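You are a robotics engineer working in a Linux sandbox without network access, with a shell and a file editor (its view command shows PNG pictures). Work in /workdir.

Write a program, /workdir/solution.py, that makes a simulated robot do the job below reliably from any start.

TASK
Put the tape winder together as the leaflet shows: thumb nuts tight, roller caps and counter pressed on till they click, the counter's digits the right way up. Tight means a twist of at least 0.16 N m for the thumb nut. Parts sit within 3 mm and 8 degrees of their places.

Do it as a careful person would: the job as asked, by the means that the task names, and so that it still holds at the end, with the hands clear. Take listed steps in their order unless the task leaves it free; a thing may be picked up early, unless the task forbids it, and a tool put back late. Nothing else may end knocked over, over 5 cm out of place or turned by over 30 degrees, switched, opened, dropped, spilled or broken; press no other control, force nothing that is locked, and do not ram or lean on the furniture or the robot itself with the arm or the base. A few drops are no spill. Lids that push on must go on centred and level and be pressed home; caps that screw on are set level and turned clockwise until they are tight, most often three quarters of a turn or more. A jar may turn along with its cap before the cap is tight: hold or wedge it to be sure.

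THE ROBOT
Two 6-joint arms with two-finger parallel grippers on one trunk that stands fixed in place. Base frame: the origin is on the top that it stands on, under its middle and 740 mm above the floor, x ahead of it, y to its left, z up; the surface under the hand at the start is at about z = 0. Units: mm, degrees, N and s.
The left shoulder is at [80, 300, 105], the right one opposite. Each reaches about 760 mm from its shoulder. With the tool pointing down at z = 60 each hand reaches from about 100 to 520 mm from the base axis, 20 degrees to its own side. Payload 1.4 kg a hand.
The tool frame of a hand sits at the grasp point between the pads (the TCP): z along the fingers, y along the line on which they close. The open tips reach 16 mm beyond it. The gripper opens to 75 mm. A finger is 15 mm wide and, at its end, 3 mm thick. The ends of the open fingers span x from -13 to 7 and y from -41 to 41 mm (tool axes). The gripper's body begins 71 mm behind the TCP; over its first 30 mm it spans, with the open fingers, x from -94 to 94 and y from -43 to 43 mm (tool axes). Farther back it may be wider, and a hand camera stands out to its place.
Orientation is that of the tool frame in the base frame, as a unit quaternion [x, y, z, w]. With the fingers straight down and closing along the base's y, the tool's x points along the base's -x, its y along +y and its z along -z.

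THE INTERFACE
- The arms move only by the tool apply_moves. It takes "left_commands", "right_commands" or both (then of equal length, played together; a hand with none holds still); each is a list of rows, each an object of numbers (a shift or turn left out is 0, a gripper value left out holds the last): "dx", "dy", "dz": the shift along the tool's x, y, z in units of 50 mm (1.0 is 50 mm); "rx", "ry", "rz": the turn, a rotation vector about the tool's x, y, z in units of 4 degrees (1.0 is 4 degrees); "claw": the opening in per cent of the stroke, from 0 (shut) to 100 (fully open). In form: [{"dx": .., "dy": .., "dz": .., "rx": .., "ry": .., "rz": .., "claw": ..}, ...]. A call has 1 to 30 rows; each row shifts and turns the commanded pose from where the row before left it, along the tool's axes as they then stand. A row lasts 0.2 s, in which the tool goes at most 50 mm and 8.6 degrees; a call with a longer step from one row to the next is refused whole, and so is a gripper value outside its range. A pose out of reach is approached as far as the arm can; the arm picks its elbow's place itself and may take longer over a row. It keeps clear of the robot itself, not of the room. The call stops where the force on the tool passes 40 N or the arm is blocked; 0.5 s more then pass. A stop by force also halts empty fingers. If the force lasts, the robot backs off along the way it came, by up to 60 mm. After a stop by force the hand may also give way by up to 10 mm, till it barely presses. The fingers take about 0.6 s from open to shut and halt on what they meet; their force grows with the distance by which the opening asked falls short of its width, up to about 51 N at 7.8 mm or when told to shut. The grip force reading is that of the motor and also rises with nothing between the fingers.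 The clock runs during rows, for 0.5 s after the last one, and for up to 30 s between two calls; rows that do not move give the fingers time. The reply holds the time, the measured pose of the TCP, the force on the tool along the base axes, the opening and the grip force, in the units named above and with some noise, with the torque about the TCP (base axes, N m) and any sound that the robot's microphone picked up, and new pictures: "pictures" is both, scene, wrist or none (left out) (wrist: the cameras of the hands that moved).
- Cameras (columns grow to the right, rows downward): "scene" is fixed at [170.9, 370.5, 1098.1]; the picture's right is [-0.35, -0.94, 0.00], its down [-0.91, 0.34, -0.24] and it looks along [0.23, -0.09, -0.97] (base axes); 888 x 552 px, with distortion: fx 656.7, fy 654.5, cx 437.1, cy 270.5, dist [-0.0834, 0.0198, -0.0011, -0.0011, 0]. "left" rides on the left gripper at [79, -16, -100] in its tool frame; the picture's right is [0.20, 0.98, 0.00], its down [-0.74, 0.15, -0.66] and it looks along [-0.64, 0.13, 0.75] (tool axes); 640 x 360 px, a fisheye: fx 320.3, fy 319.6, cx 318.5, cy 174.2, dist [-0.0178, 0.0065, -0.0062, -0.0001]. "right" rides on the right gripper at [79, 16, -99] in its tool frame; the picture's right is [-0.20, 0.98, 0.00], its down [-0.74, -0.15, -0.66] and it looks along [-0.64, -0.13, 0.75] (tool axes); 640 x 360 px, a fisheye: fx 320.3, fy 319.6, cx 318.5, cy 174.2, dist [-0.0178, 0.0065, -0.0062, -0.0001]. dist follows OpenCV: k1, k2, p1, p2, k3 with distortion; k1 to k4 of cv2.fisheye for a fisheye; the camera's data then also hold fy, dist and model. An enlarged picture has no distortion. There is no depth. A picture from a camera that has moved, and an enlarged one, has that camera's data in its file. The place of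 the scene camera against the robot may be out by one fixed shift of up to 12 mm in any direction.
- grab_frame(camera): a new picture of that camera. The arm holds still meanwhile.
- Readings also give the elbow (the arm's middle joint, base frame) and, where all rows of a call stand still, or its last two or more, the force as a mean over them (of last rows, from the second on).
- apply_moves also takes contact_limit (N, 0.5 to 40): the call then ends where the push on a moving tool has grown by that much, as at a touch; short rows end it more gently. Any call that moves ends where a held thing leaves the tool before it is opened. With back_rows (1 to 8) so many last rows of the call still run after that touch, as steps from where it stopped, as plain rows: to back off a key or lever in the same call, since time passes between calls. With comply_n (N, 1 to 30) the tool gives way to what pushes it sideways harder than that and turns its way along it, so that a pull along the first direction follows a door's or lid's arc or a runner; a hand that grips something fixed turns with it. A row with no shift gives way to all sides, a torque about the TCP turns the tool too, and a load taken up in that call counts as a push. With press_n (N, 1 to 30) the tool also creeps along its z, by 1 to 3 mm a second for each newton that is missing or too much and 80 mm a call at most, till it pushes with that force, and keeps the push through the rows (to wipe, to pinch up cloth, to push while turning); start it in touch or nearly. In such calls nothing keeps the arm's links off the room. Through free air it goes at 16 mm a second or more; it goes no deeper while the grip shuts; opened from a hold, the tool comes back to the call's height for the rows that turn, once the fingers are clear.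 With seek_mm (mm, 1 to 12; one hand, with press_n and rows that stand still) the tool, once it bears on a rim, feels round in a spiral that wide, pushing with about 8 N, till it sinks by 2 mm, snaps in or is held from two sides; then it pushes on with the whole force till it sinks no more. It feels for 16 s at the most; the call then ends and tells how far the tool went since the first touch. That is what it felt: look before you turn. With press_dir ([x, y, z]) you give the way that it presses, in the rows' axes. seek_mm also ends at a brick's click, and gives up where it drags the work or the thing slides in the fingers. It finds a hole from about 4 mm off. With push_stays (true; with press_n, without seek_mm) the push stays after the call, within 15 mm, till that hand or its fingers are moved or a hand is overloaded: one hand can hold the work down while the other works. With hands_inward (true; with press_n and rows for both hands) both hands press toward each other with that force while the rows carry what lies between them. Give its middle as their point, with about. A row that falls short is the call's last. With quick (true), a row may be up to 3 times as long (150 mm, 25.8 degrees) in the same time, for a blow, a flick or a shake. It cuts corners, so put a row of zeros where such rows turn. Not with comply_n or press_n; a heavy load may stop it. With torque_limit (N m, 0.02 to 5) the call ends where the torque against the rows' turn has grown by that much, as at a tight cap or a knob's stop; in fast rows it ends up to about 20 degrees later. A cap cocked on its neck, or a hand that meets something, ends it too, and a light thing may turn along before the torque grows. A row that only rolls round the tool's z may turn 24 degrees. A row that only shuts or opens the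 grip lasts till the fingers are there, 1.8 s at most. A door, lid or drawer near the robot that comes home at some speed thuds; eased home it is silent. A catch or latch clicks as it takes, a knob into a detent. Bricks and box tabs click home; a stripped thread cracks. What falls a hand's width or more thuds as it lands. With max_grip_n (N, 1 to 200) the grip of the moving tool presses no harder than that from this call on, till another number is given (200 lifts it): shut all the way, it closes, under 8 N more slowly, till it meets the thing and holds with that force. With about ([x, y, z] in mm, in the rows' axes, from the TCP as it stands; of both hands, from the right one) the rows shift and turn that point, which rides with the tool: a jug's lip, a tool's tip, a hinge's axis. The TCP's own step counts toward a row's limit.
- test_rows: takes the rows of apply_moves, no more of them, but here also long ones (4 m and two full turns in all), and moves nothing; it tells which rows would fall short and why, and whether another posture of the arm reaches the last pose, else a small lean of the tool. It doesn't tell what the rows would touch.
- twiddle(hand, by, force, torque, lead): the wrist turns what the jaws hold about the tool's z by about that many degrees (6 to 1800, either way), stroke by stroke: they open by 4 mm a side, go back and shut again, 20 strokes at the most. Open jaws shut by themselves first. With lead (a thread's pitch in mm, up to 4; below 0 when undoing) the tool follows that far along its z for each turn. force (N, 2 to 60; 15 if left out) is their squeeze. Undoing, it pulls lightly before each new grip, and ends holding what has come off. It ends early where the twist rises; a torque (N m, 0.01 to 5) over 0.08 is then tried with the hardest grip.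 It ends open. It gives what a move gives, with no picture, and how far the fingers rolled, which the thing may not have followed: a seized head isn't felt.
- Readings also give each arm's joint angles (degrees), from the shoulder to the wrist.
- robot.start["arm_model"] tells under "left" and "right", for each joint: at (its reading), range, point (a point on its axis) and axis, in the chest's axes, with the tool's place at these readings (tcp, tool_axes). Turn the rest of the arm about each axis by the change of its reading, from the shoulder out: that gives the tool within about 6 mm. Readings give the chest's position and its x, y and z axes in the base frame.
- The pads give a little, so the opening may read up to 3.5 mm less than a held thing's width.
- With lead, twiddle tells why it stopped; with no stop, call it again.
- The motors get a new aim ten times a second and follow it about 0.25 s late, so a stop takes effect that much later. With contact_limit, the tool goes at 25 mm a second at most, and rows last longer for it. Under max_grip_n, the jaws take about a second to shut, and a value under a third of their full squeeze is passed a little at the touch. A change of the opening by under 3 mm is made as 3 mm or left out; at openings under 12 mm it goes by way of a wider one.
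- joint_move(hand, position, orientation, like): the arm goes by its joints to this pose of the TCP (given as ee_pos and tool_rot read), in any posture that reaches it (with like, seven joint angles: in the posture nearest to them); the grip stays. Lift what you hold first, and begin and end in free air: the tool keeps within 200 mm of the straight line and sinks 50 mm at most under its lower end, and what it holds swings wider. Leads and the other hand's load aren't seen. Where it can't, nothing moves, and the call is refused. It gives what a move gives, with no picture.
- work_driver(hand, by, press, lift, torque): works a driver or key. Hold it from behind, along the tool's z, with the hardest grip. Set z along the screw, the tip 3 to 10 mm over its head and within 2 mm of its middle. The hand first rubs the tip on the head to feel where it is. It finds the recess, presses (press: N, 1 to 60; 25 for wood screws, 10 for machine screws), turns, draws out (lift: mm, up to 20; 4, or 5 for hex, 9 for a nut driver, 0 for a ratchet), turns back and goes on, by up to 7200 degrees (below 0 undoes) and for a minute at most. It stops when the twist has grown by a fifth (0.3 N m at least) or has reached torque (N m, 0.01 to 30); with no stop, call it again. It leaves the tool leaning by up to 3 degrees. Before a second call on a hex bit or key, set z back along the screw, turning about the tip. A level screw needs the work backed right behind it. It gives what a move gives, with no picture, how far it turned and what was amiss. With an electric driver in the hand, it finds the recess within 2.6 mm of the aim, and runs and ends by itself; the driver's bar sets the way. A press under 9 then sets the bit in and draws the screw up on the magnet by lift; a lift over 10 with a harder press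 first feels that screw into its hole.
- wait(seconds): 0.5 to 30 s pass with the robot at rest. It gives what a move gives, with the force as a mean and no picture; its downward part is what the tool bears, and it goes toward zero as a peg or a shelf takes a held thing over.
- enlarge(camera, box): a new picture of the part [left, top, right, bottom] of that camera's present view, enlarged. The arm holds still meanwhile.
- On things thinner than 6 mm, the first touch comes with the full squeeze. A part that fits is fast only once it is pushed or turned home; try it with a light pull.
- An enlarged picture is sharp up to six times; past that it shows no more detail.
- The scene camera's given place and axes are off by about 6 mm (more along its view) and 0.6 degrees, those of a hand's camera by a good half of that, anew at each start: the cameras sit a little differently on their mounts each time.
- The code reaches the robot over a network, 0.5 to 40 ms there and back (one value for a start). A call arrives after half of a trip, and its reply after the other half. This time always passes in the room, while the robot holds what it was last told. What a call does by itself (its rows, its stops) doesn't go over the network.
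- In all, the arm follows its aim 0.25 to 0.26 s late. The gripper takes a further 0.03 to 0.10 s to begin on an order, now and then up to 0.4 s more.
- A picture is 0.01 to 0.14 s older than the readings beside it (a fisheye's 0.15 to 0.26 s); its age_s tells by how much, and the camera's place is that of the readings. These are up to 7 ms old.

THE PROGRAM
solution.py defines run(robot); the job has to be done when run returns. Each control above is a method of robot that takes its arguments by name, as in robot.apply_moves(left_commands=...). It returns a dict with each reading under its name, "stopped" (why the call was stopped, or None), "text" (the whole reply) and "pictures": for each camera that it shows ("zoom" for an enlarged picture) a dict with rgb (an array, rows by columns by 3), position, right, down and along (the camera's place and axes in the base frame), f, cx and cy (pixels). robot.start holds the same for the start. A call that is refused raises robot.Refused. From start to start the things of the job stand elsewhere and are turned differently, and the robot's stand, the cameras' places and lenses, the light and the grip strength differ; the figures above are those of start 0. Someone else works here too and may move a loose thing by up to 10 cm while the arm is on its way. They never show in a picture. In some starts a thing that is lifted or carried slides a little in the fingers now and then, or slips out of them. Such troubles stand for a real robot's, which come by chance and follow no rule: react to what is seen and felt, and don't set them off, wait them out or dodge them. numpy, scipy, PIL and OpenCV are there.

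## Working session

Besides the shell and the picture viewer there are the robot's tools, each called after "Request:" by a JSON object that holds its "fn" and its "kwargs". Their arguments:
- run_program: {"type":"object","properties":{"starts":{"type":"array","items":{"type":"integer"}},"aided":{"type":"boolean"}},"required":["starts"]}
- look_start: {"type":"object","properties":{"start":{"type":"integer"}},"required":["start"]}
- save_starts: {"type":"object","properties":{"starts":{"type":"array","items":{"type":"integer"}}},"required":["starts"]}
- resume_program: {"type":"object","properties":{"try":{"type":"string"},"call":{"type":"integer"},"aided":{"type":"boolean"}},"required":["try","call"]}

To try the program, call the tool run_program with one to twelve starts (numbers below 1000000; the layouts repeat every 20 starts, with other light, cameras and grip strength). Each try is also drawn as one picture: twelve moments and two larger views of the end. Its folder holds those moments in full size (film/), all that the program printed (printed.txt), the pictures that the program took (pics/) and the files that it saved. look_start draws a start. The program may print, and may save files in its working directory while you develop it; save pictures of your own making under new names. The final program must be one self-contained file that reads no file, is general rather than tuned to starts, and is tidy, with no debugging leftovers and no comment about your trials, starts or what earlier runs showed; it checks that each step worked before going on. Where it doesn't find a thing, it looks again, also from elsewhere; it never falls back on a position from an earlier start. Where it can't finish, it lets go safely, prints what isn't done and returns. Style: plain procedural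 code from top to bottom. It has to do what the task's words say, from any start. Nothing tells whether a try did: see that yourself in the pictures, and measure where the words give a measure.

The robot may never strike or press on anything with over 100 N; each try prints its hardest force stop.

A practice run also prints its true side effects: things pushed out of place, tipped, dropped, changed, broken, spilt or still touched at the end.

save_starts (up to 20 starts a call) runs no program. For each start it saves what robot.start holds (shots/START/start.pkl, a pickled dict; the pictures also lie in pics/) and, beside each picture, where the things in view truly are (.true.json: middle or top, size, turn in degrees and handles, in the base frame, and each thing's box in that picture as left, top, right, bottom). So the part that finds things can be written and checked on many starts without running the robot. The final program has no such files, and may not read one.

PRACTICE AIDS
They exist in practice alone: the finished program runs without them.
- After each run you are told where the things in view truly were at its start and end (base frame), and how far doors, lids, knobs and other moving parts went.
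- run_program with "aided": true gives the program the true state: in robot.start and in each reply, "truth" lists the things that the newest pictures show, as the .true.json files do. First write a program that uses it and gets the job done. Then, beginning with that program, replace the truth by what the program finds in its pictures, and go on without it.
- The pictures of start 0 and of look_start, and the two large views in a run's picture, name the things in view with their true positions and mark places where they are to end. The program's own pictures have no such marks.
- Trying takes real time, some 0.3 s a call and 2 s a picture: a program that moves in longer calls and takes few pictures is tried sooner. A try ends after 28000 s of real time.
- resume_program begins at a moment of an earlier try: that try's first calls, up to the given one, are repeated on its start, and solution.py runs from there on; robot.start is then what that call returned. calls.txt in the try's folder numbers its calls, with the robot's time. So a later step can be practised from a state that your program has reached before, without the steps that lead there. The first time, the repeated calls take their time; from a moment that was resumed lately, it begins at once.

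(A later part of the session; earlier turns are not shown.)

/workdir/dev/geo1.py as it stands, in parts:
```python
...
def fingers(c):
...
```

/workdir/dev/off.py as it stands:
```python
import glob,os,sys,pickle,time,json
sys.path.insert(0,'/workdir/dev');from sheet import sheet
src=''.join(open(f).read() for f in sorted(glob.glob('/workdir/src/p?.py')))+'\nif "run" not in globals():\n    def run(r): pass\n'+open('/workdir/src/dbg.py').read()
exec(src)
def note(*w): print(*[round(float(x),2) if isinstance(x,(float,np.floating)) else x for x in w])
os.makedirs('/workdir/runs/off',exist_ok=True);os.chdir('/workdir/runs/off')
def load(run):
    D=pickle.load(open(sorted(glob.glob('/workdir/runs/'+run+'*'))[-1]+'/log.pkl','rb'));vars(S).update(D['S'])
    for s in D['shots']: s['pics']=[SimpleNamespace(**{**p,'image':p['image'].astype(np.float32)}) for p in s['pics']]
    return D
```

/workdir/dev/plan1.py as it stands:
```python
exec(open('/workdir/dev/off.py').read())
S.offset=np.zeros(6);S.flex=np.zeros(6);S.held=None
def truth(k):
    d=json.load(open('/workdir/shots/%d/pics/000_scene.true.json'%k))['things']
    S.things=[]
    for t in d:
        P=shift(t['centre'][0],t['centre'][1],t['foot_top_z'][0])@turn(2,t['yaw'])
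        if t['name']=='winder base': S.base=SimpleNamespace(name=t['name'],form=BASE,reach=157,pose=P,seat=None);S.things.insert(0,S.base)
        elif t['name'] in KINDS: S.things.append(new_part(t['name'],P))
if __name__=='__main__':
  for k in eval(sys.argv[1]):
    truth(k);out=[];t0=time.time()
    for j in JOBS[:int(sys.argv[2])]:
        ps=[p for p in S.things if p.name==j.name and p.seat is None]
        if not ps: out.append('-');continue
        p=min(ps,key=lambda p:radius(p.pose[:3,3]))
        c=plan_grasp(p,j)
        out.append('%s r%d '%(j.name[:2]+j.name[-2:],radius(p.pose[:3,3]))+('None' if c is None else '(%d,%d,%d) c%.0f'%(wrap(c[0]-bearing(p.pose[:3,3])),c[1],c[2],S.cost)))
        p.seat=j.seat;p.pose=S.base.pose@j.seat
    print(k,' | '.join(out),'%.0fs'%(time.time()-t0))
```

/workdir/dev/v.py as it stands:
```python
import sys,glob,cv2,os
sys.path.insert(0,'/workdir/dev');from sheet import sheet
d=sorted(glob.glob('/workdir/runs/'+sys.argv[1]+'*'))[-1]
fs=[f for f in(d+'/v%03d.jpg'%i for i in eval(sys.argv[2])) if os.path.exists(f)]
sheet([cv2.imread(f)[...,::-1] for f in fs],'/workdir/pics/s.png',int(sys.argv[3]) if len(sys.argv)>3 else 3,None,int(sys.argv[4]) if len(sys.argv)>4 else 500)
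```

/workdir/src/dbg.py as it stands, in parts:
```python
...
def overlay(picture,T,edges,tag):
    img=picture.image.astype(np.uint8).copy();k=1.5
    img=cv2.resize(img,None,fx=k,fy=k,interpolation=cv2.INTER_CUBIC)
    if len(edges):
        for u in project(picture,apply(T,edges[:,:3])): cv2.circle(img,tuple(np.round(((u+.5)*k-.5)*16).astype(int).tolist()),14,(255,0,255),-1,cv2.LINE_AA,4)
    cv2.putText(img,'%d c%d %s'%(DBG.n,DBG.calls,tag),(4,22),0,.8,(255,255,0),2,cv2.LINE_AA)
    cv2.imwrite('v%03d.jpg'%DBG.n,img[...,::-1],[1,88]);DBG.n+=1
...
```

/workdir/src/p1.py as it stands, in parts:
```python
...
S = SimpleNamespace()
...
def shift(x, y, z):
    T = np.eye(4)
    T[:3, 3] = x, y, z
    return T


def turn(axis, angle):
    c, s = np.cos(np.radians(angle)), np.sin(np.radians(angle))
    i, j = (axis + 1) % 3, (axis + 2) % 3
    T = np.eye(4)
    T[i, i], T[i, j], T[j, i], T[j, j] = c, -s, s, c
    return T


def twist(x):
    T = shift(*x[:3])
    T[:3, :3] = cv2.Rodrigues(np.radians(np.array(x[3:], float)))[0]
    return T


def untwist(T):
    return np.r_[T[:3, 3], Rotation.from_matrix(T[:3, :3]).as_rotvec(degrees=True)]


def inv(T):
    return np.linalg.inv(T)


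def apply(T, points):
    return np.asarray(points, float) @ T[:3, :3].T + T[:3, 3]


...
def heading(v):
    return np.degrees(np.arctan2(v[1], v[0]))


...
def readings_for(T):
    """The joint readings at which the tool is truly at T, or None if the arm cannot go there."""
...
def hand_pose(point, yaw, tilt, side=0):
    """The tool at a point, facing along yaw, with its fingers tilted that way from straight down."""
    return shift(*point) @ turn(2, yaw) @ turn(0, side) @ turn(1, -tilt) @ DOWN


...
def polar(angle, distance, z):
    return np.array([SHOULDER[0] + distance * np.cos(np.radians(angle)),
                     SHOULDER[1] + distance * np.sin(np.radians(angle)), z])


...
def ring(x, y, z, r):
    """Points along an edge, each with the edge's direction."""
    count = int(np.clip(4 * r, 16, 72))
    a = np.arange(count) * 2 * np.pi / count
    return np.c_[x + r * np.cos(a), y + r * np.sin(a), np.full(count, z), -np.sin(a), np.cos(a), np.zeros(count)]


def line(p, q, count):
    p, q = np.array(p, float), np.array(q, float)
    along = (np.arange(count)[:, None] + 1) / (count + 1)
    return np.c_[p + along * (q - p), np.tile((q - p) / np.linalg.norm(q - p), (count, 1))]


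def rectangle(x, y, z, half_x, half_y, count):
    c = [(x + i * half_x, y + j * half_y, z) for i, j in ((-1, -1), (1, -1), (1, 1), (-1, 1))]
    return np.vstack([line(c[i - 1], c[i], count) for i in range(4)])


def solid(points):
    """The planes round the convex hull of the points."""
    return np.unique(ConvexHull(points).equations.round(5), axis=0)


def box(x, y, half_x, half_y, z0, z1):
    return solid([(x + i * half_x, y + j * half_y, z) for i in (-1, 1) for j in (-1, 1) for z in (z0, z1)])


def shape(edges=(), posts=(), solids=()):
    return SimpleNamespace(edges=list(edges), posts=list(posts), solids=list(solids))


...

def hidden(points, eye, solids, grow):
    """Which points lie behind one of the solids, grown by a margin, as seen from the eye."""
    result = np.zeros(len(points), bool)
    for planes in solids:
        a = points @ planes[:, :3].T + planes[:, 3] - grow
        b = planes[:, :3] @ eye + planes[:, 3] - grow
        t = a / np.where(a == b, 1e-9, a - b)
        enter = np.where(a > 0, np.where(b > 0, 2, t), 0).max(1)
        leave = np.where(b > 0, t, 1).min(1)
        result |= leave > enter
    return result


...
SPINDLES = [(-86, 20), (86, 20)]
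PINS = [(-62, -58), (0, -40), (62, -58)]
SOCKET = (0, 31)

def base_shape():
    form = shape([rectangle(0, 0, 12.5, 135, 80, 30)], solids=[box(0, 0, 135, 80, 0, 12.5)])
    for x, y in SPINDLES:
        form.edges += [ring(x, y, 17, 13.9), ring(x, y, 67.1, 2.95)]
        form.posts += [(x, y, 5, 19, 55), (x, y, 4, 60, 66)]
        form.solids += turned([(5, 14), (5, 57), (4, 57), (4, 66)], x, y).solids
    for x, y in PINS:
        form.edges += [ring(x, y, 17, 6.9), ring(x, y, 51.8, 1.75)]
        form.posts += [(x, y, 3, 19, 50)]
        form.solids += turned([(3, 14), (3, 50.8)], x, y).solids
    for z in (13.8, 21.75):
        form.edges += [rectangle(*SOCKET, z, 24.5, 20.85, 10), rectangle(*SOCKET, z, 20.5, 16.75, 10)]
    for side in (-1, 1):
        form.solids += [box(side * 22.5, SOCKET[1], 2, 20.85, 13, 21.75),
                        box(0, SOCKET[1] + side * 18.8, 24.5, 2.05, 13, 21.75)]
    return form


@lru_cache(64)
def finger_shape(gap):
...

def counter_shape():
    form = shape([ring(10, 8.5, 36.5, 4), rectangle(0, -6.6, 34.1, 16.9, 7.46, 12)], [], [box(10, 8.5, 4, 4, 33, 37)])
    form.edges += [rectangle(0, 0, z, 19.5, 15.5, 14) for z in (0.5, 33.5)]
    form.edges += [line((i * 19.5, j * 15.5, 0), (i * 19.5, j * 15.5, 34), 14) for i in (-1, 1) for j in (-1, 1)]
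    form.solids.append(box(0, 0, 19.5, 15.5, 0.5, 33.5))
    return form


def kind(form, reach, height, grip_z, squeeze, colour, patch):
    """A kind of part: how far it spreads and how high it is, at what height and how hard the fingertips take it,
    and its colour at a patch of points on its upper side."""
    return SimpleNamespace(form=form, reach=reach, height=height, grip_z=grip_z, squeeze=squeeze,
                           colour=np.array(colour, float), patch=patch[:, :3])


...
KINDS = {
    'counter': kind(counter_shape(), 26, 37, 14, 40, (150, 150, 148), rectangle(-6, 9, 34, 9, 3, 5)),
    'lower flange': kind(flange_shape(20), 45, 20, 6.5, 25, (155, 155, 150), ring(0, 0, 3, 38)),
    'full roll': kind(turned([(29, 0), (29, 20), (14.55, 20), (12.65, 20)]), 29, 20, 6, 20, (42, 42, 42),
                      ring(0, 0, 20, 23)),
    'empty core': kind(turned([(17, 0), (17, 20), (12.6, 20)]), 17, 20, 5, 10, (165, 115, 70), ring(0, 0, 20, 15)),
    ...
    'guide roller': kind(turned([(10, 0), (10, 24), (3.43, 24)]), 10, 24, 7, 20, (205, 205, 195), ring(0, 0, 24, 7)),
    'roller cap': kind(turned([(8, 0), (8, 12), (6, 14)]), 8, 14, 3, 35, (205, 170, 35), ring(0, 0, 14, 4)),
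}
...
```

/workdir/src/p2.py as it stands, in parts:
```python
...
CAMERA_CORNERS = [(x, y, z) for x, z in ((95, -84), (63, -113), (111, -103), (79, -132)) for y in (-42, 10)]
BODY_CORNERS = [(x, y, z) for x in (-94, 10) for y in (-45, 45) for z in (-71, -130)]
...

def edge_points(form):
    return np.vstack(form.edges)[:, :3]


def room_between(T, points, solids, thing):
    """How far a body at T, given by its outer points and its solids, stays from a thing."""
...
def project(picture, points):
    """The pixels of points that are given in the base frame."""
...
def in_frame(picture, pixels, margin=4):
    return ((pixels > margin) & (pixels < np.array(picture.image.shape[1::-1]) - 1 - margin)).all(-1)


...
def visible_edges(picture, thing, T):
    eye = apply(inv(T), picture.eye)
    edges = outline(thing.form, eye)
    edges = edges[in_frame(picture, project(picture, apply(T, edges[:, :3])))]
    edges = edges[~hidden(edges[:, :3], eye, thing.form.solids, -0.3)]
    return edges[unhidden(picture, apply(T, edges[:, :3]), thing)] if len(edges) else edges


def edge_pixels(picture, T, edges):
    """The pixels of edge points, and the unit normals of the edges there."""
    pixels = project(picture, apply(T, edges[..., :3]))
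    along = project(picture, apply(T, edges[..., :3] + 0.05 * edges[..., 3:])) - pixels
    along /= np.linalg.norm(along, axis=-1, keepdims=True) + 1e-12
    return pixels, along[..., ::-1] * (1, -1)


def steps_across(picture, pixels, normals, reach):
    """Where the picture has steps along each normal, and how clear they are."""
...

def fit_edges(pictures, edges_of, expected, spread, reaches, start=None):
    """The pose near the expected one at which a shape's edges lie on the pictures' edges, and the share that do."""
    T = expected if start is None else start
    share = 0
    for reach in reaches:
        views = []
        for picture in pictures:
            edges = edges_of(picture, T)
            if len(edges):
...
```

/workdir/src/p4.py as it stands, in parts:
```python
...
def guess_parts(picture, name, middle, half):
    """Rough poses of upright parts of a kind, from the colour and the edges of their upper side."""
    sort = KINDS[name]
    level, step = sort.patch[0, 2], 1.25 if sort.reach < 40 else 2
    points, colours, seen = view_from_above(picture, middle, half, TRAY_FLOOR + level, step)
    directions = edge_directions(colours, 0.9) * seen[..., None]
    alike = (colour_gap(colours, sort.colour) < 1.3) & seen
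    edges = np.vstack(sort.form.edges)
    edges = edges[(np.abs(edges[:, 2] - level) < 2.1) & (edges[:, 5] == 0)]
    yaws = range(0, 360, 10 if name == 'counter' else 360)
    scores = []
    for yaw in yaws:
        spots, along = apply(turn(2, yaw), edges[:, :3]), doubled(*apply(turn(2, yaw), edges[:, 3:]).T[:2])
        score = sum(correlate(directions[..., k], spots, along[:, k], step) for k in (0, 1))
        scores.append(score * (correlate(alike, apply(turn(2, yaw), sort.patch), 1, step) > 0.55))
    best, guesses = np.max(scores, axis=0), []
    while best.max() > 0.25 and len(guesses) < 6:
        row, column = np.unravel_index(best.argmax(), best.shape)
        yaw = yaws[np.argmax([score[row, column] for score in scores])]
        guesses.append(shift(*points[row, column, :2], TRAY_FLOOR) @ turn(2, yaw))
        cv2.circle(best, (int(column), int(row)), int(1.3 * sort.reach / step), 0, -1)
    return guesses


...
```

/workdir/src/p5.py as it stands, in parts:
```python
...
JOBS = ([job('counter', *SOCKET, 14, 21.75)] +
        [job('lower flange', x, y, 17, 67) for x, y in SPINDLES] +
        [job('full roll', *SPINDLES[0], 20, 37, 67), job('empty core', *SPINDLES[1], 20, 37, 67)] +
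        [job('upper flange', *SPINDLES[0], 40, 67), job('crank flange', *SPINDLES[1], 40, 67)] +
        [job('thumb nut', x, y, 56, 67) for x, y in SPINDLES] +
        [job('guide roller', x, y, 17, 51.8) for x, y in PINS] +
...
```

View /workdir/pics/s.png

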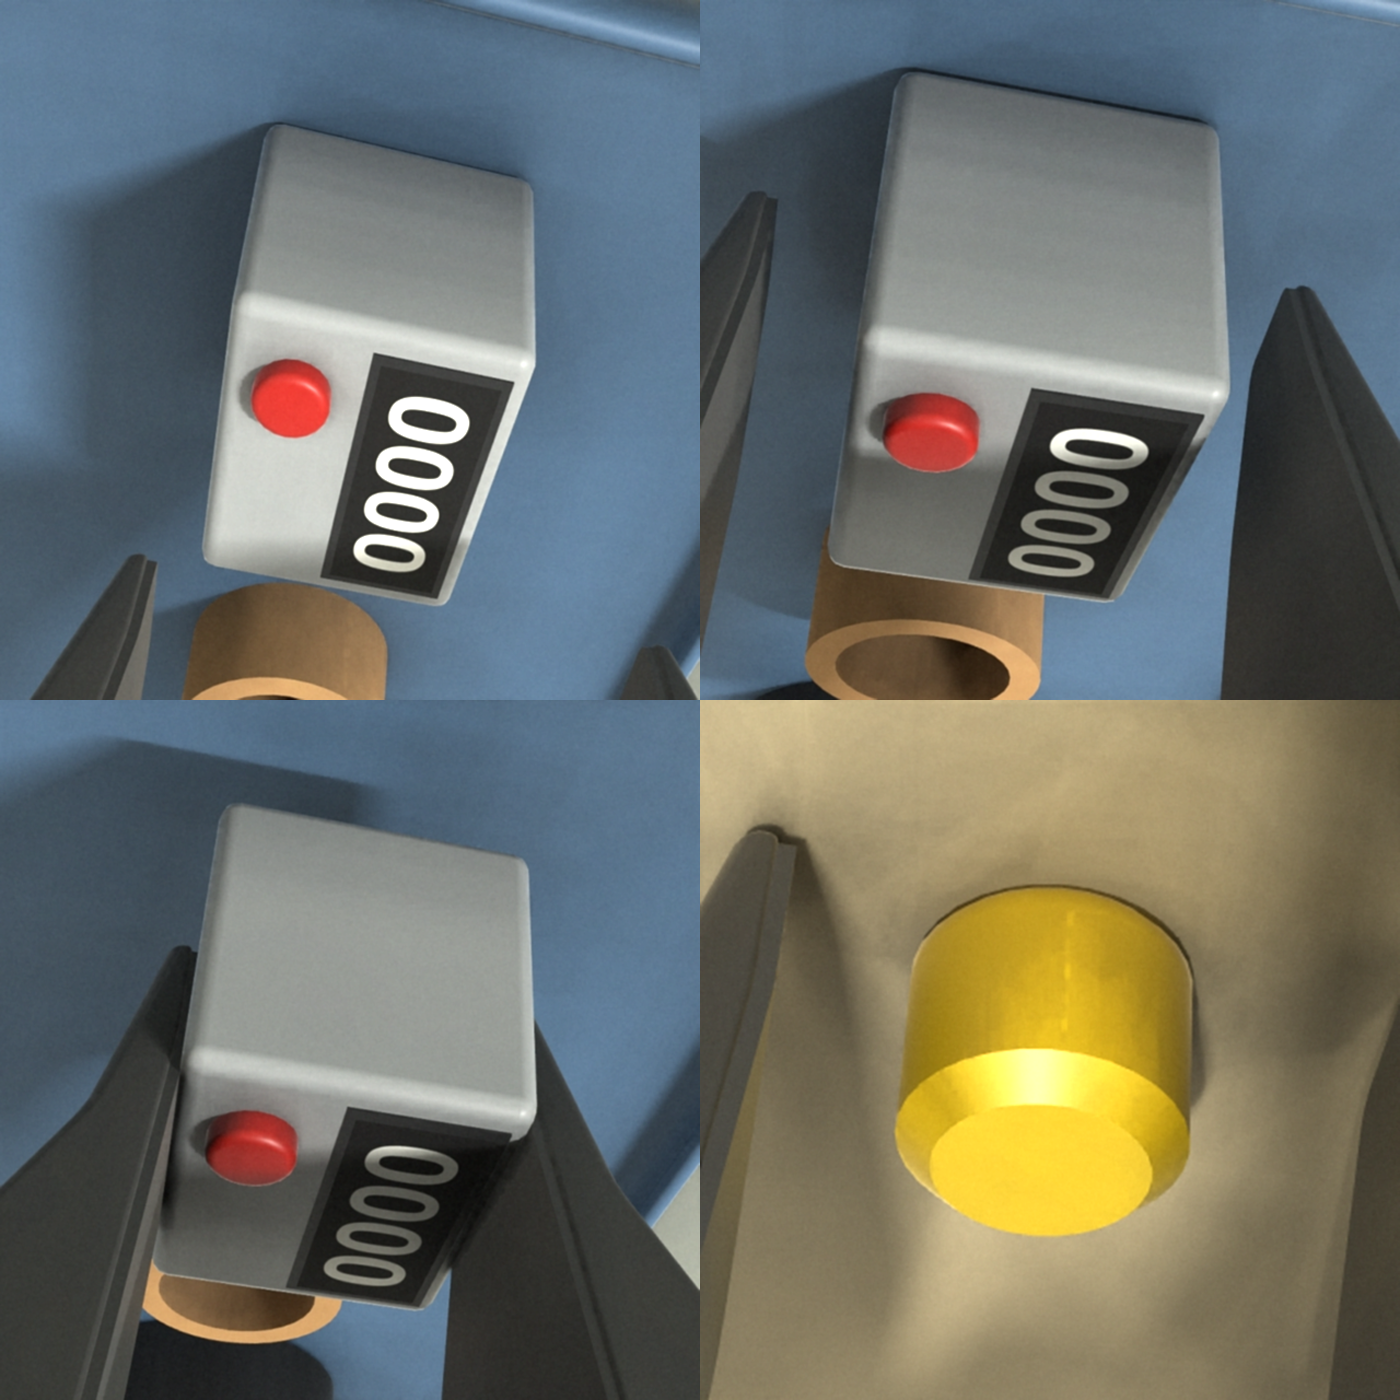

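```bash
cd /workdir; python3 - <<'E'
p=open('src/p1.py').read()
a=p.index('def shape(');b=p.index('def hidden(')
p=p[:a]+'''def shape(edges=(), rods=(), solids=()):
    """A shape has sharp edges, round rods whose outline depends on the view, and solids that hide things."""
    return SimpleNamespace(edges=list(edges), rods=list(rods), solids=list(solids))


def rod(p, q, r, count):
    return np.c_[line(p, q, count), np.full(count, r)]


def post(x, y, r, z0, z1):
    return rod((x, y, z0), (x, y, z1), r, int(min(z1 - z0, 16)))


def turned(profile, x=0, y=0):
    """A round shape from the (radius, height) corners of its profile, from the bottom up."""
    form = shape([ring(x, y, z, r) for r, z in profile])
    a = np.arange(20) * np.pi / 10
    for (r0, z0), (r1, z1) in zip(profile, profile[1:]):
        if z1 > z0:
            form.solids.append(solid([(x + r * np.cos(t), y + r * np.sin(t), z)
                                      for r, z in ((r0, z0), (r1, z1)) for t in a]))
        if r0 == r1 and z1 > z0 + 4:
            form.rods.append(post(x, y, r0, z0, z1))
    return form


def rounded_box(half_x, half_y, height, r, count):
    corners = np.array([(i * (half_x - r), j * (half_y - r), z) for i in (-1, 1) for j in (-1, 1) for z in (r, height - r)])
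    ways = np.array([(i, j, k) for i in (-1, 0, 1) for j in (-1, 0, 1) for k in (-1, 0, 1) if i or j or k])
    ways = ways / np.linalg.norm(ways, axis=1, keepdims=True)
    planes = np.c_[ways, -(corners @ ways.T).max(0) - r]
    rods = [rod(p, q, r, count) for p in corners for q in corners if (q >= p).all() and (q - p > 15).sum() == (q > p).sum() == 1]
    return shape([], rods, [planes])


def outline(form, eye):
    """All edges of a shape, with the sides of its rods as seen from the eye."""
    edges = list(form.edges)
    if form.rods:
        points, along, r = np.hsplit(np.vstack(form.rods), [3, 6])
        to_eye = np.cross(np.cross(along, eye - points), along)
        distance = np.maximum(np.linalg.norm(to_eye, axis=1, keepdims=True), r)
        aside = np.cross(along, to_eye) * np.sqrt(1 - (r / distance)**2)
        edges += [np.c_[points + r / distance * (to_eye * r / distance + side * aside), along] for side in (-1, 1)]
    return np.vstack(edges)


def outer_points(form):
    return outline(form, np.array([600, 400, 800]))[:, :3]


'''+p[b:]
p=p.replace("form.posts += [(x, y, 5, 19, 55), (x, y, 4, 60, 66)]","form.rods += [post(x, y, 5, 19, 55), post(x, y, 4, 60, 66)]").replace("form.posts += [(x, y, 3, 19, 50)]","form.rods += [post(x, y, 3, 19, 50)]")
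open('src/p1.py','w').write(p)
p=open('src/p2.py').read()
p=p.replace('''def edge_points(form):
    return np.vstack(form.edges)[:, :3]


''','').replace('edge_points(','outer_points(')
open('src/p2.py','w').write(p)
p=open('src/p6.py').read().replace('edge_points(','outer_points(');open('src/p6.py','w').write(p)
E
cat > dev/dims2.py <<'E'
exec(open('/workdir/dev/off.py').read())
def rg(x,y,z,r,n=10):
    E=ring(0,0,z,n);E[:,:2]=E[:,:2]*r/n+(x,y);return E
def fitdims(shots,make,g,free,occl=None,mms=(1.5,1,.7,.5,.4,.35,.3),draw=99,sp=None):
    Ts=[s['T'].copy() for s in shots];keys=list(free)
    for mm in mms:
        M=[];f=make(g)
        for s,T in zip(shots,Ts):
            p=s['pics'][0];E=outline(f,apply(inv(T),p.eye));sc=p.fx/np.linalg.norm(p.eye-T[:3,3]);U,N=edge_pixels(p,T,E)
            ok=in_frame(p,U)&~hidden(E[:,:3],apply(inv(T),p.eye),f.solids,-.3)&~hidden(apply(inv(p.tool)@T,E[:,:3]),apply(inv(p.tool),p.eye),p.fingers.solids,.7)
            if occl: ok&=occl(s,p,apply(T,E[:,:3]))
            R=max(mm*sc,1.5)
            off,st=steps_across(p,U,N,int(R*1.5)+1);w=st*np.exp(-.5*(off/R/.6)**2);j=w.argmax(1);i=np.arange(len(j))
            k=ok&(w[i,j]>.1);M.append((k,(U+off[i,j][:,None]*N)[k],N[k],(np.minimum(w[i,j],1)/R*3)[k],ok.sum()))
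        g0=dict(g);T0=list(Ts);nk=len(keys)
        def one(n,f,x6):
            s=shots[n];k,U,N,w,_=M[n];T=T0[n]@twist(x6);p=s['pics'][0];E=outline(f,apply(inv(T),p.eye))[k]
            ex=s['expected'];ex=ex if s['held'] else shift(*ex[:3,3])@turn(2,heading(ex[:3,0]))
            return np.r_[((project(p,apply(T,E[:,:3]))-U)*N).sum(1)*w,untwist(inv(ex)@T)/((5,5,5,2,2,3) if s['held'] else (sp or (5,5,3,.15,.15,5)))]
        x=np.zeros(nk+6*len(shots))
        for it in range(3):
            mk=lambda d:make({**g0,**{k:g0[k]+v for k,v in zip(keys,x[:nk]+d)}})
            f=mk(0);fs=[mk(.01*u) for u in np.eye(nk)]
            H=np.zeros((len(x),)*2);b=np.zeros(len(x));H[:nk,:nk]=np.eye(nk);b[:nk]=-x[:nk];ss=[]
            for n in range(len(shots)):
                x6=x[nk+6*n:][:6];r=one(n,f,x6)
                J=np.array([one(n,ff,x6)-r for ff in fs]+[one(n,f,x6+.01*u)-r for u in np.eye(6)]).T/.01
                w=1/(1+r**2);w[-6:]=1;ix=np.r_[0:nk,nk+6*n:nk+6*n+6]
                H[np.ix_(ix,ix)]+=J.T@(J*w[:,None]);b[ix]-=J.T@(w*r);ss.append((np.abs(r[:-6])<1).sum()/M[n][4])
            x+=np.linalg.solve(H,b)
        g.update({k:g0[k]+v for k,v in zip(keys,x)});Ts=[T0[n]@twist(x[nk+6*n:][:6]) for n in range(len(shots))]
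    print({k:round(float(v),2) for k,v in g.items()},'inl',np.mean(ss).round(2))
    S.things=[];S.held=None
    for s,T in list(zip(shots,Ts))[:draw]:
        p=s['pics'][0];overlay(p,T,visible_edges(p,SimpleNamespace(form=make(g)),T),s['name'])
    return Ts
def counter(g):
    f=rounded_box(20,16,g['H'],g['r'],20);f.edges+=[rectangle(0,g['wy'],g['H']+g['wz'],g['a'],g['b'],16)]
    f.rods+=[rod((g['bx'],g['by'],g['H']),(g['bx'],g['by'],g['H']+2.3),g['br'],4)];f.edges+=[rg(g['bx'],g['by'],g['H'],g['br'],5)];f.solids+=turned([(g['br'],33),(g['br'],36.5)],g['bx'],g['by']).solids
    return f
def cap(g):
    f=turned([(8-g['c'],0),(8,g['c']),(8,g['z1']),(g['rt'],14)]);f.edges=[rg(0,0,g['c'],8-g['d']),rg(0,0,g['z1'],8),rg(0,0,14,g['rt'])];f.rods=[post(0,0,8,1.5,11.5)];return f
if __name__=='__main__':
    D5=load('015');D=load('016')
    sh=[s for s in D['shots'] if s['name']=='counter' and s['call'] in(42,44,46,54,57,60,66,75)]+[s for s in D5['shots'] if s['name']=='counter' and s['pics'][0].fx>420]
    Ts=fitdims(sh,counter,dict(r=1.8,H=34,wy=-6,wz=.1,a=17,b=7.5,bx=11.5,by=9,br=4.2),'r H wy a b bx by br'.split(),mms=(2,2,1.5,1.5,1,.7,.5,.4,.3))
    for s,T in zip(sh,Ts): print(s['call'],T[:3,3],(inv(s['pics'][0].tool)@T)[:3,3])
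    sh=[s for s in D['shots'] if s['name']=='roller cap' and s['call'] in(145,147,150,153,156,165,181,190)]
    Ts=fitdims(sh,cap,dict(c=.5,d=.2,z1=12,rt=6),'c z1 rt'.split())
    for s,T in zip(sh,Ts): print(s['call'],T[:3,3],(inv(s['pics'][0].tool)@T)[:3,3])
E
python3 dev/dims2.py; python3 dev/v.py off "[0,1,3,6,8,9,11,13]" 4 480
```

```text
{'r': 2.28, 'H': 34.12, 'wy': -6.47, 'wz': 0.1, 'a': 17.11, 'b': 7.54, 'bx': 10.11, 'by': 8.48, 'br': 4.11} inl 0.84
42 [524.09 438.44   3.22] [18.24 -6.   71.01]
44 [524.59 435.94   2.77] [ 0.27  0.24 29.59]
46 [525.11 433.93   3.27] [ 0.92  0.83 31.62]
54 [519.17 435.69  19.97] [ 1.19  0.22 30.42]
57 [397.46 275.34  33.11] [ 1.25  0.24 30.41]
60 [397.54 275.53  25.06] [ 1.25  0.24 30.45]
66 [397.23 272.95  15.44] [ 1.36  0.24 30.41]
75 [396.26 273.36  13.02] [ 1.35  0.23 30.42]
38 [517.8  433.29   3.22] [24.28 -0.42 91.37]
40 [517.27 433.9    3.44] [41.97  1.22 60.05]
42 [517.49 433.17   3.54] [44.37  1.56 73.26]
{'c': 0.63, 'd': 0.2, 'z1': 11.99, 'rt': 5.99} inl 0.93
145 [219.11 166.03   4.51] [ 8.06 -1.67 45.7 ]
147 [218.93 165.69   4.55] [-0.31 -1.73 19.16]
150 [219.99 166.58  28.62] [-0.35  0.04 19.02]
153 [370.83 381.86  70.35] [-0.26 -0.01 18.9 ]
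156 [369.12 379.33  59.38] [-0.27 -0.   18.92]
165 [369.34 376.78  58.95] [-0.21  0.03 18.81]
181 [368.65 378.32  52.18] [-0.4  -0.   18.81]
190 [367.46 378.32  50.67] [-0.33  0.03 18.68]
```

View /workdir/pics/s.png

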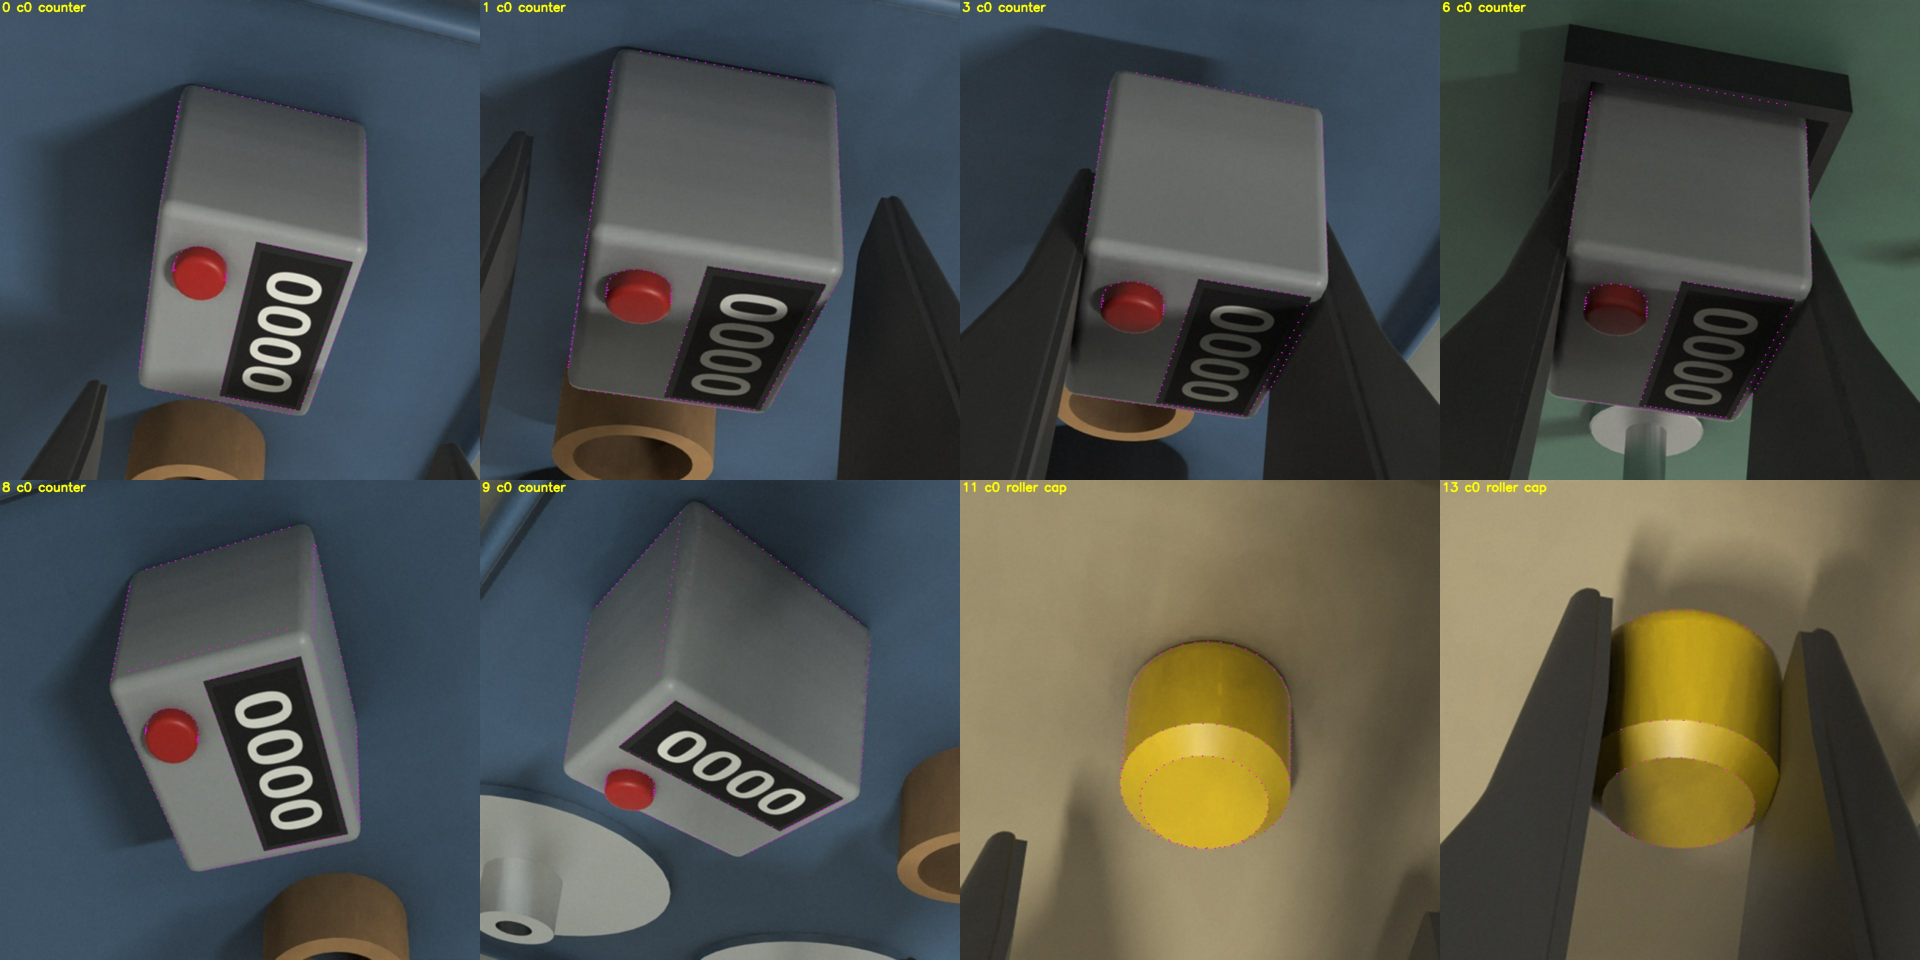

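```bash
cd /workdir; cat > dev/dims3.py <<'E'
__name__='x';exec(open('/workdir/dev/dims2.py').read())
def base(g):
    form=rounded_box(135,80,g['H'],g['r'],36)
    for x,y in SPINDLES:
        form.edges+=[rg(x,y,g['zc'],g['rc'],14),rg(x,y,g['zt'],g['rt'],4),rg(x,y,g['zs'],g['rs'],5)]
        form.rods+=[rod((x,y,19),(x,y,55),g['r5'],16),rod((x,y,60),(x,y,66),g['r4'],6)]
        form.solids+=turned([(5,14),(5,57),(4,58),(4,66)],x,y).solids
    for x,y in PINS:
        form.edges+=[rg(x,y,g['zc2'],g['rc2'],7),rg(x,y,g['zp'],g['rp'],4)]
        form.rods+=[rod((x,y,19),(x,y,50),g['r3'],16)]
        form.solids+=turned([(3,14),(3,50.8)],x,y).solids
    for z in (g['H'],g['zk']):
        form.edges+=[rectangle(0,g['sy'],z,g['ox'],g['oy'],10),rectangle(0,g['sy'],z,g['ix'],g['iy'],10)]
    for side in(-1,1):
        form.solids+=[box(side*22.5,31,2,20.85,13,21.75),box(0,31+side*18.8,24.5,2.05,13,21.75)]
    return form
D=load('016')
sh=[s for s in D['shots'] if s['name']=='winder base' and s['share']>.6 and s['call'] in(56,59,65,82,92,95,98,109,119,122,131,142,152,197)]
mounted={'counter':(81,JOBS[0].seat),'lower flange':(108,JOBS[1].seat),'guide roller':(140,JOBS[9].seat),'roller cap':(196,shift(0,0,2)@JOBS[12].seat)}
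def occl(s,p,P):
    ok=np.ones(len(P),bool);o=[(n,s['T']@T) for n,(c,T) in mounted.items() if s['call']>c]+[(h['name'],h['T']) for h in D['shots'] if h['call']==s['call']+1 and h['held']]
    for n,T in o: ok&=~hidden(apply(inv(T),P),apply(inv(T),p.eye),KINDS[n].form.solids,1)
    return ok
g=dict(H=14,r=2.5,zc=17,rc=13.9,zt=67.1,rt=2.95,zs=57.5,rs=5,r5=5,r4=4,zc2=17,rc2=6.9,zp=51.8,rp=1.75,r3=3,zk=21.75,sy=31,ox=24.5,oy=20.85,ix=20.5,iy=16.75)
Ts=fitdims(sh,base,g,[k for k in g if k!='H'],occl,mms=(1,.7,.5,.4,.3),sp=(5,5,3,.3,.3,5))
for s,T in zip(sh,Ts): print(s['call'],untwist(T))
E
python3 dev/dims3.py; python3 dev/v.py off "[3,7]" 2 960
```

```text
{'H': 14.0, 'r': 2.69, 'zc': 17.1, 'rc': 13.82, 'zt': 67.13, 'rt': 2.99, 'zs': 57.48, 'rs': 4.98, 'r5': 4.98, 'r4': 3.99, 'zc2': 17.11, 'rc2': 6.9, 'zp': 51.9, 'rp': 1.79, 'r3': 2.98, 'zk': 21.87, 'sy': 31.03, 'ox': 24.61, 'oy': 21.58, 'ix': 19.38, 'iy': 16.85} inl 0.88
56 [ 374.46  293.38   -0.23   -0.11    0.24 -130.46]
59 [ 374.52  292.31   -0.37    0.03    0.18 -130.58]
65 [ 374.72  292.38    0.19    0.18    0.19 -130.56]
82 [ 374.6   293.34   -0.37    0.01    0.08 -130.57]
92 [ 374.11  292.52   -1.09    0.04    0.33 -130.76]
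95 [ 374.33  292.43   -1.05   -0.04    0.2  -130.68]
98 [ 374.25  292.51   -0.2    -0.06    0.21 -130.61]
109 [ 374.08  292.71   -1.06   -0.05    0.26 -130.63]
119 [ 374.34  292.5    -0.56    0.27    0.36 -130.72]
122 [ 374.69  292.67   -0.34    0.26    0.23 -130.74]
131 [ 374.8   293.45   -0.31    0.28    0.29 -130.59]
142 [ 374.63  294.01   -0.79    0.18    0.34 -130.52]
152 [ 374.83  293.85   -0.19    0.32    0.35 -130.55]
197 [ 373.53  293.9     0.19   -0.29    0.49 -130.68]
```

View /workdir/pics/s.png

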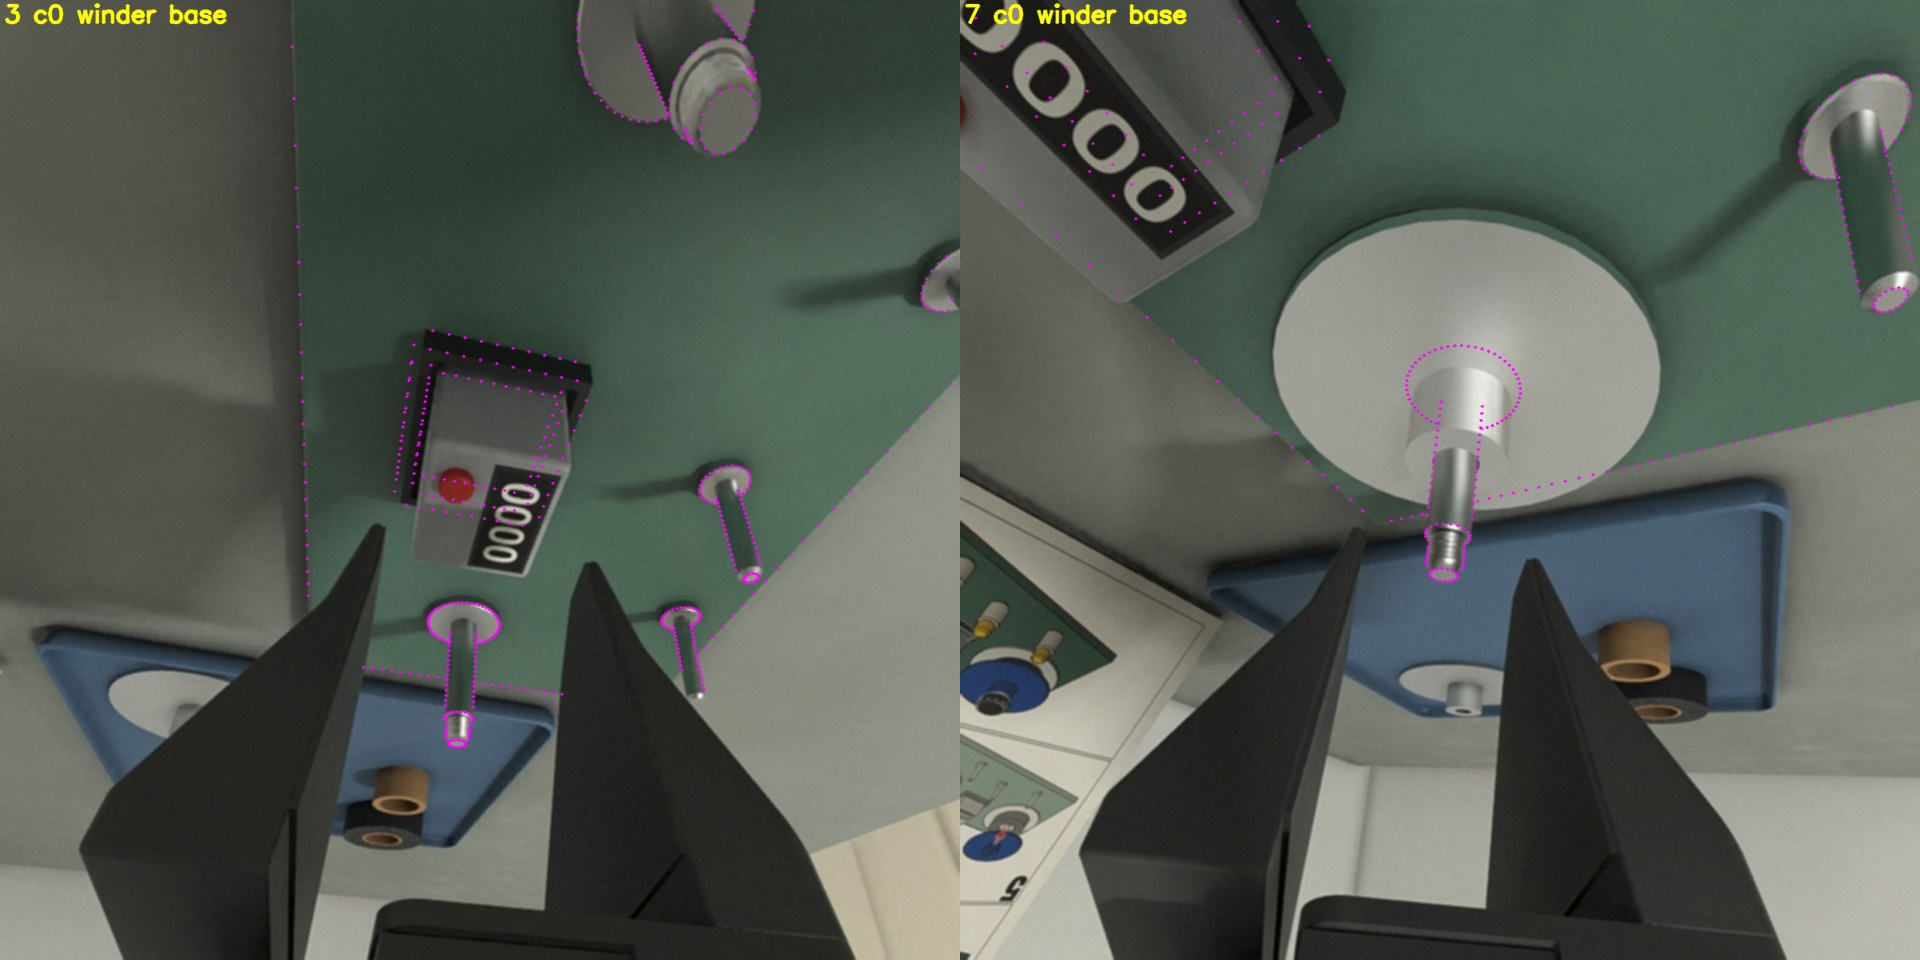

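```bash
cd /workdir; python3 - <<'E'
p=open('src/p1.py').read()
a=p.index('def base_shape');b=p.index('@lru_cache')
p=p[:a]+'''def base_shape():
    form = rounded_box(135, 80, 14, 2.7, 36)
    for x, y in SPINDLES:
        form.edges += [ring(x, y, 17.1, 13.85), ring(x, y, 57.5, 5), ring(x, y, 67.1, 3)]
        form.rods += [post(x, y, 5, 19, 56), post(x, y, 4, 60, 66)]
        form.solids += turned([(5, 14), (5, 57.5), (4, 57.5), (4, 66.5)], x, y).solids
    for x, y in PINS:
        form.edges += [ring(x, y, 17.1, 6.9), ring(x, y, 51.9, 1.8)]
        form.rods += [post(x, y, 3, 19, 41), post(x, y, 3, 42, 50.5)]
        form.solids += turned([(3, 14), (3, 51)], x, y).solids
    for z in (14, 21.85):
        form.edges += [rectangle(*SOCKET, z, 24.55, 20.85, 10), rectangle(*SOCKET, z, 20.5, 16.8, 10)]
    for side in (-1, 1):
        form.solids += [box(side * 22.5, SOCKET[1], 2, 20.85, 13, 21.85),
                        box(0, SOCKET[1] + side * 18.8, 24.5, 2.05, 13, 21.85)]
    return form


'''+p[b:]
a=p.index('def counter_shape');b=p.index('def kind(')
p=p[:a]+'''def counter_shape():
    form = rounded_box(20, 16, 34.1, 2.3, 20)
    form.edges += [rectangle(0, -6.5, 34.2, 17.1, 7.5, 16), ring(10.1, 8.5, 34.1, 4.1)]
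    form.solids += turned([(4.1, 33), (4.1, 36.5)], 10.1, 8.5).solids
    return form


'''+p[b:]
p=p.replace("turned([(8, 0), (8, 12), (6, 14)])","turned([(7.8, 0.63), (8, 1.5), (8, 12), (6, 14)], skip=1)")
p=p.replace("def turned(profile, x=0, y=0):","def turned(profile, x=0, y=0, skip=None):").replace("shape([ring(x, y, z, r) for r, z in profile])","shape([ring(x, y, z, r) for i, (r, z) in enumerate(profile) if i != skip])")
open('src/p1.py','w').write(p)
p=open('src/p4.py').read()
p=p.replace("edges = np.vstack(sort.form.edges)","edges = outline(sort.form, np.array([0, 0, 999]))").replace("< 2.1) & (edges[:, 5] == 0)]","< 2.5) & (np.abs(edges[:, 5]) < 0.1)]")
open('src/p4.py','w').write(p)
E
python3 - <<'E'
import sys;sys.argv=['','[]','0']
exec(open('/workdir/dev/plan1.py').read())
truth(0)
c=json.load(open('/workdir/start0/pics/000_scene.json'));print(c)
R=np.c_[c['right'],c['down'],c['along']];K=np.array([[c['f'],0,c['cx']],[0,c['fy'],c['cy']],[0,0,1]])
for u,z in (((367,125),0),((585,212),0),((656,60),200),((656,60),260),((262,88),12),((201,217),12),((322,256),12),((556,211),12),((685,257),12),((637,398),12),((508,346),12)):
    n=cv2.undistortPoints(np.array([[u]],float),K,np.array(c['dist']))[0,0];d=R@np.r_[n,1];P=c['position']+d*(z-c['position'][2])/d[2]
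    print(u,P,apply(inv(S.base.pose),P))
for roll in (-110,-90,-70,-50,90):
  for t in (40,45,50,55,60):
    for z in (7,):
      best=0
      for r in range(600,800,2):
        T=hand_pose((0,0,0),0,t)@turn(2,roll);tips=apply(T,[(x,y,17) for x in(-5.8,7) for y in(-2.8,2.8)]);tip=tips[tips[:,2].argmin()]
        T=shift(*(polar(0,r,z)-tip))@T
        if readings_for(T) is not None: best=r;low=apply(T,CAMERA_CORNERS)[:,2].min(),apply(T,BODY_CORNERS)[:,2].min(),readings_for(T)
      print(roll,t,z,best,np.round(low[:2]),low[2])
E
```

```text
{'position': [170.9, 370.5, 1098.1], 'right': [-0.3533, -0.9355, 0.0], 'down': [-0.9071, 0.3425, -0.2445], 'along': [0.2287, -0.0864, -0.9697], 'f': 656.7, 'cx': 437.1, 'cy': 270.5, 'fy': 654.5, 'dist': [-0.0834, 0.0198, -0.0011, -0.0011, 0], 'model': 'radial', 'age_s': 0.065}
(367, 125) [733.7  295.36   0.  ] [-192.    224.89    0.  ]
(585, 212) [437.54 -10.69   0.  ] [233.27 202.17   0.  ]
(656, 60) [ 580.2  -150.45  200.  ] [245.16 401.53 200.  ]
(656, 60) [ 552.85 -115.65  260.  ] [236.84 358.06 260.  ]
(262, 88) [869.59 453.87  12.  ] [-400.78  223.46   12.  ]
(201, 217) [664.74 627.89  12.  ] [-397.72  -45.3    12.  ]
(322, 256) [521.02 449.68  12.  ] [-168.94  -36.85   12.  ]
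(556, 211) [454.3   40.72  12.  ] [183.48 181.09  12.  ]
(685, 257) [ 297.42 -137.63   12.  ] [421.   179.71  12.  ]
(637, 398) [107.77  42.77  12.  ] [409.28 -81.78  12.  ]
(508, 346) [263.96 209.36  12.  ] [181.07 -73.19  12.  ]
-110 40 7 698 [102.  30.] [ -3.69  74.7   23.9   41.46  87.63 107.18]
-110 45 7 716 [98. 20.] [ -3.64  75.81  25.27  33.98  87.43 107.42]
-110 50 7 734 [93. 10.] [ -3.59  79.23  22.25  28.57  87.25 107.69]
-110 55 7 748 [88.  0.] [ -3.56  80.29  24.28  20.49  87.08 107.95]
-110 60 7 760 [81. -9.] [ -3.54  81.9   25.41  12.74  86.94 108.23]
-90 40 7 686 [80. 47.] [-3.83 73.57 24.23 42.26 87.54 87.06]
-90 45 7 706 [73. 39.] [-3.78 75.89 22.97 36.2  87.33 87.33]
-90 50 7 724 [66. 31.] [-3.73 77.92 22.6  29.54 87.14 87.6 ]
-90 55 7 740 [59. 23.] [-3.7  79.93 22.53 22.59 86.97 87.88]
-90 60 7 752 [51. 14.] [-4.9  80.95 24.73 14.41 85.76 87.54]
-70 40 7 670 [61. 48.] [-4.73 72.65 23.54 43.91 86.96 66.37]
-70 45 7 690 [52. 40.] [-4.67 73.45 25.1  36.55 86.7  66.69]
-70 50 7 710 [44. 32.] [-4.61 76.1  23.26 30.73 86.47 67.03]
-70 55 7 728 [35. 24.] [-4.56 78.64 21.94 24.51 86.27 67.38]
-70 60 7 742 [26. 16.] [-4.53 78.72 25.86 15.5  86.08 67.73]
-50 40 7 658 [44. 52.] [-3.76 72.77 21.1  46.19 87.58 47.12]
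-50 45 7 678 [35. 45.] [-3.72 72.17 25.28 37.61 87.37 47.37]
-50 50 7 698 [24. 37.] [-3.68 73.45 26.02 30.59 87.18 47.64]
-50 55 7 718 [14. 29.] [-3.63 76.61 23.29 25.16 87.03 47.92]
-50 60 7 734 [ 4. 21.] [-3.6  77.38 25.67 17.   86.88 48.2 ]
90 40 7 686 [59. 47.] [  3.83  73.57  24.23  42.26  92.46 -87.06]
90 45 7 706 [51. 39.] [  3.78  75.89  22.97  36.2   92.67 -87.33]
90 50 7 724 [42. 31.] [  3.73  77.92  22.6   29.54  92.86 -87.6 ]
90 55 7 740 [33. 23.] [  3.7   79.93  22.53  22.59  93.03 -87.88]
90 60 7 752 [24. 14.] [  4.9   80.95  24.73  14.41  94.24 -87.54]
```

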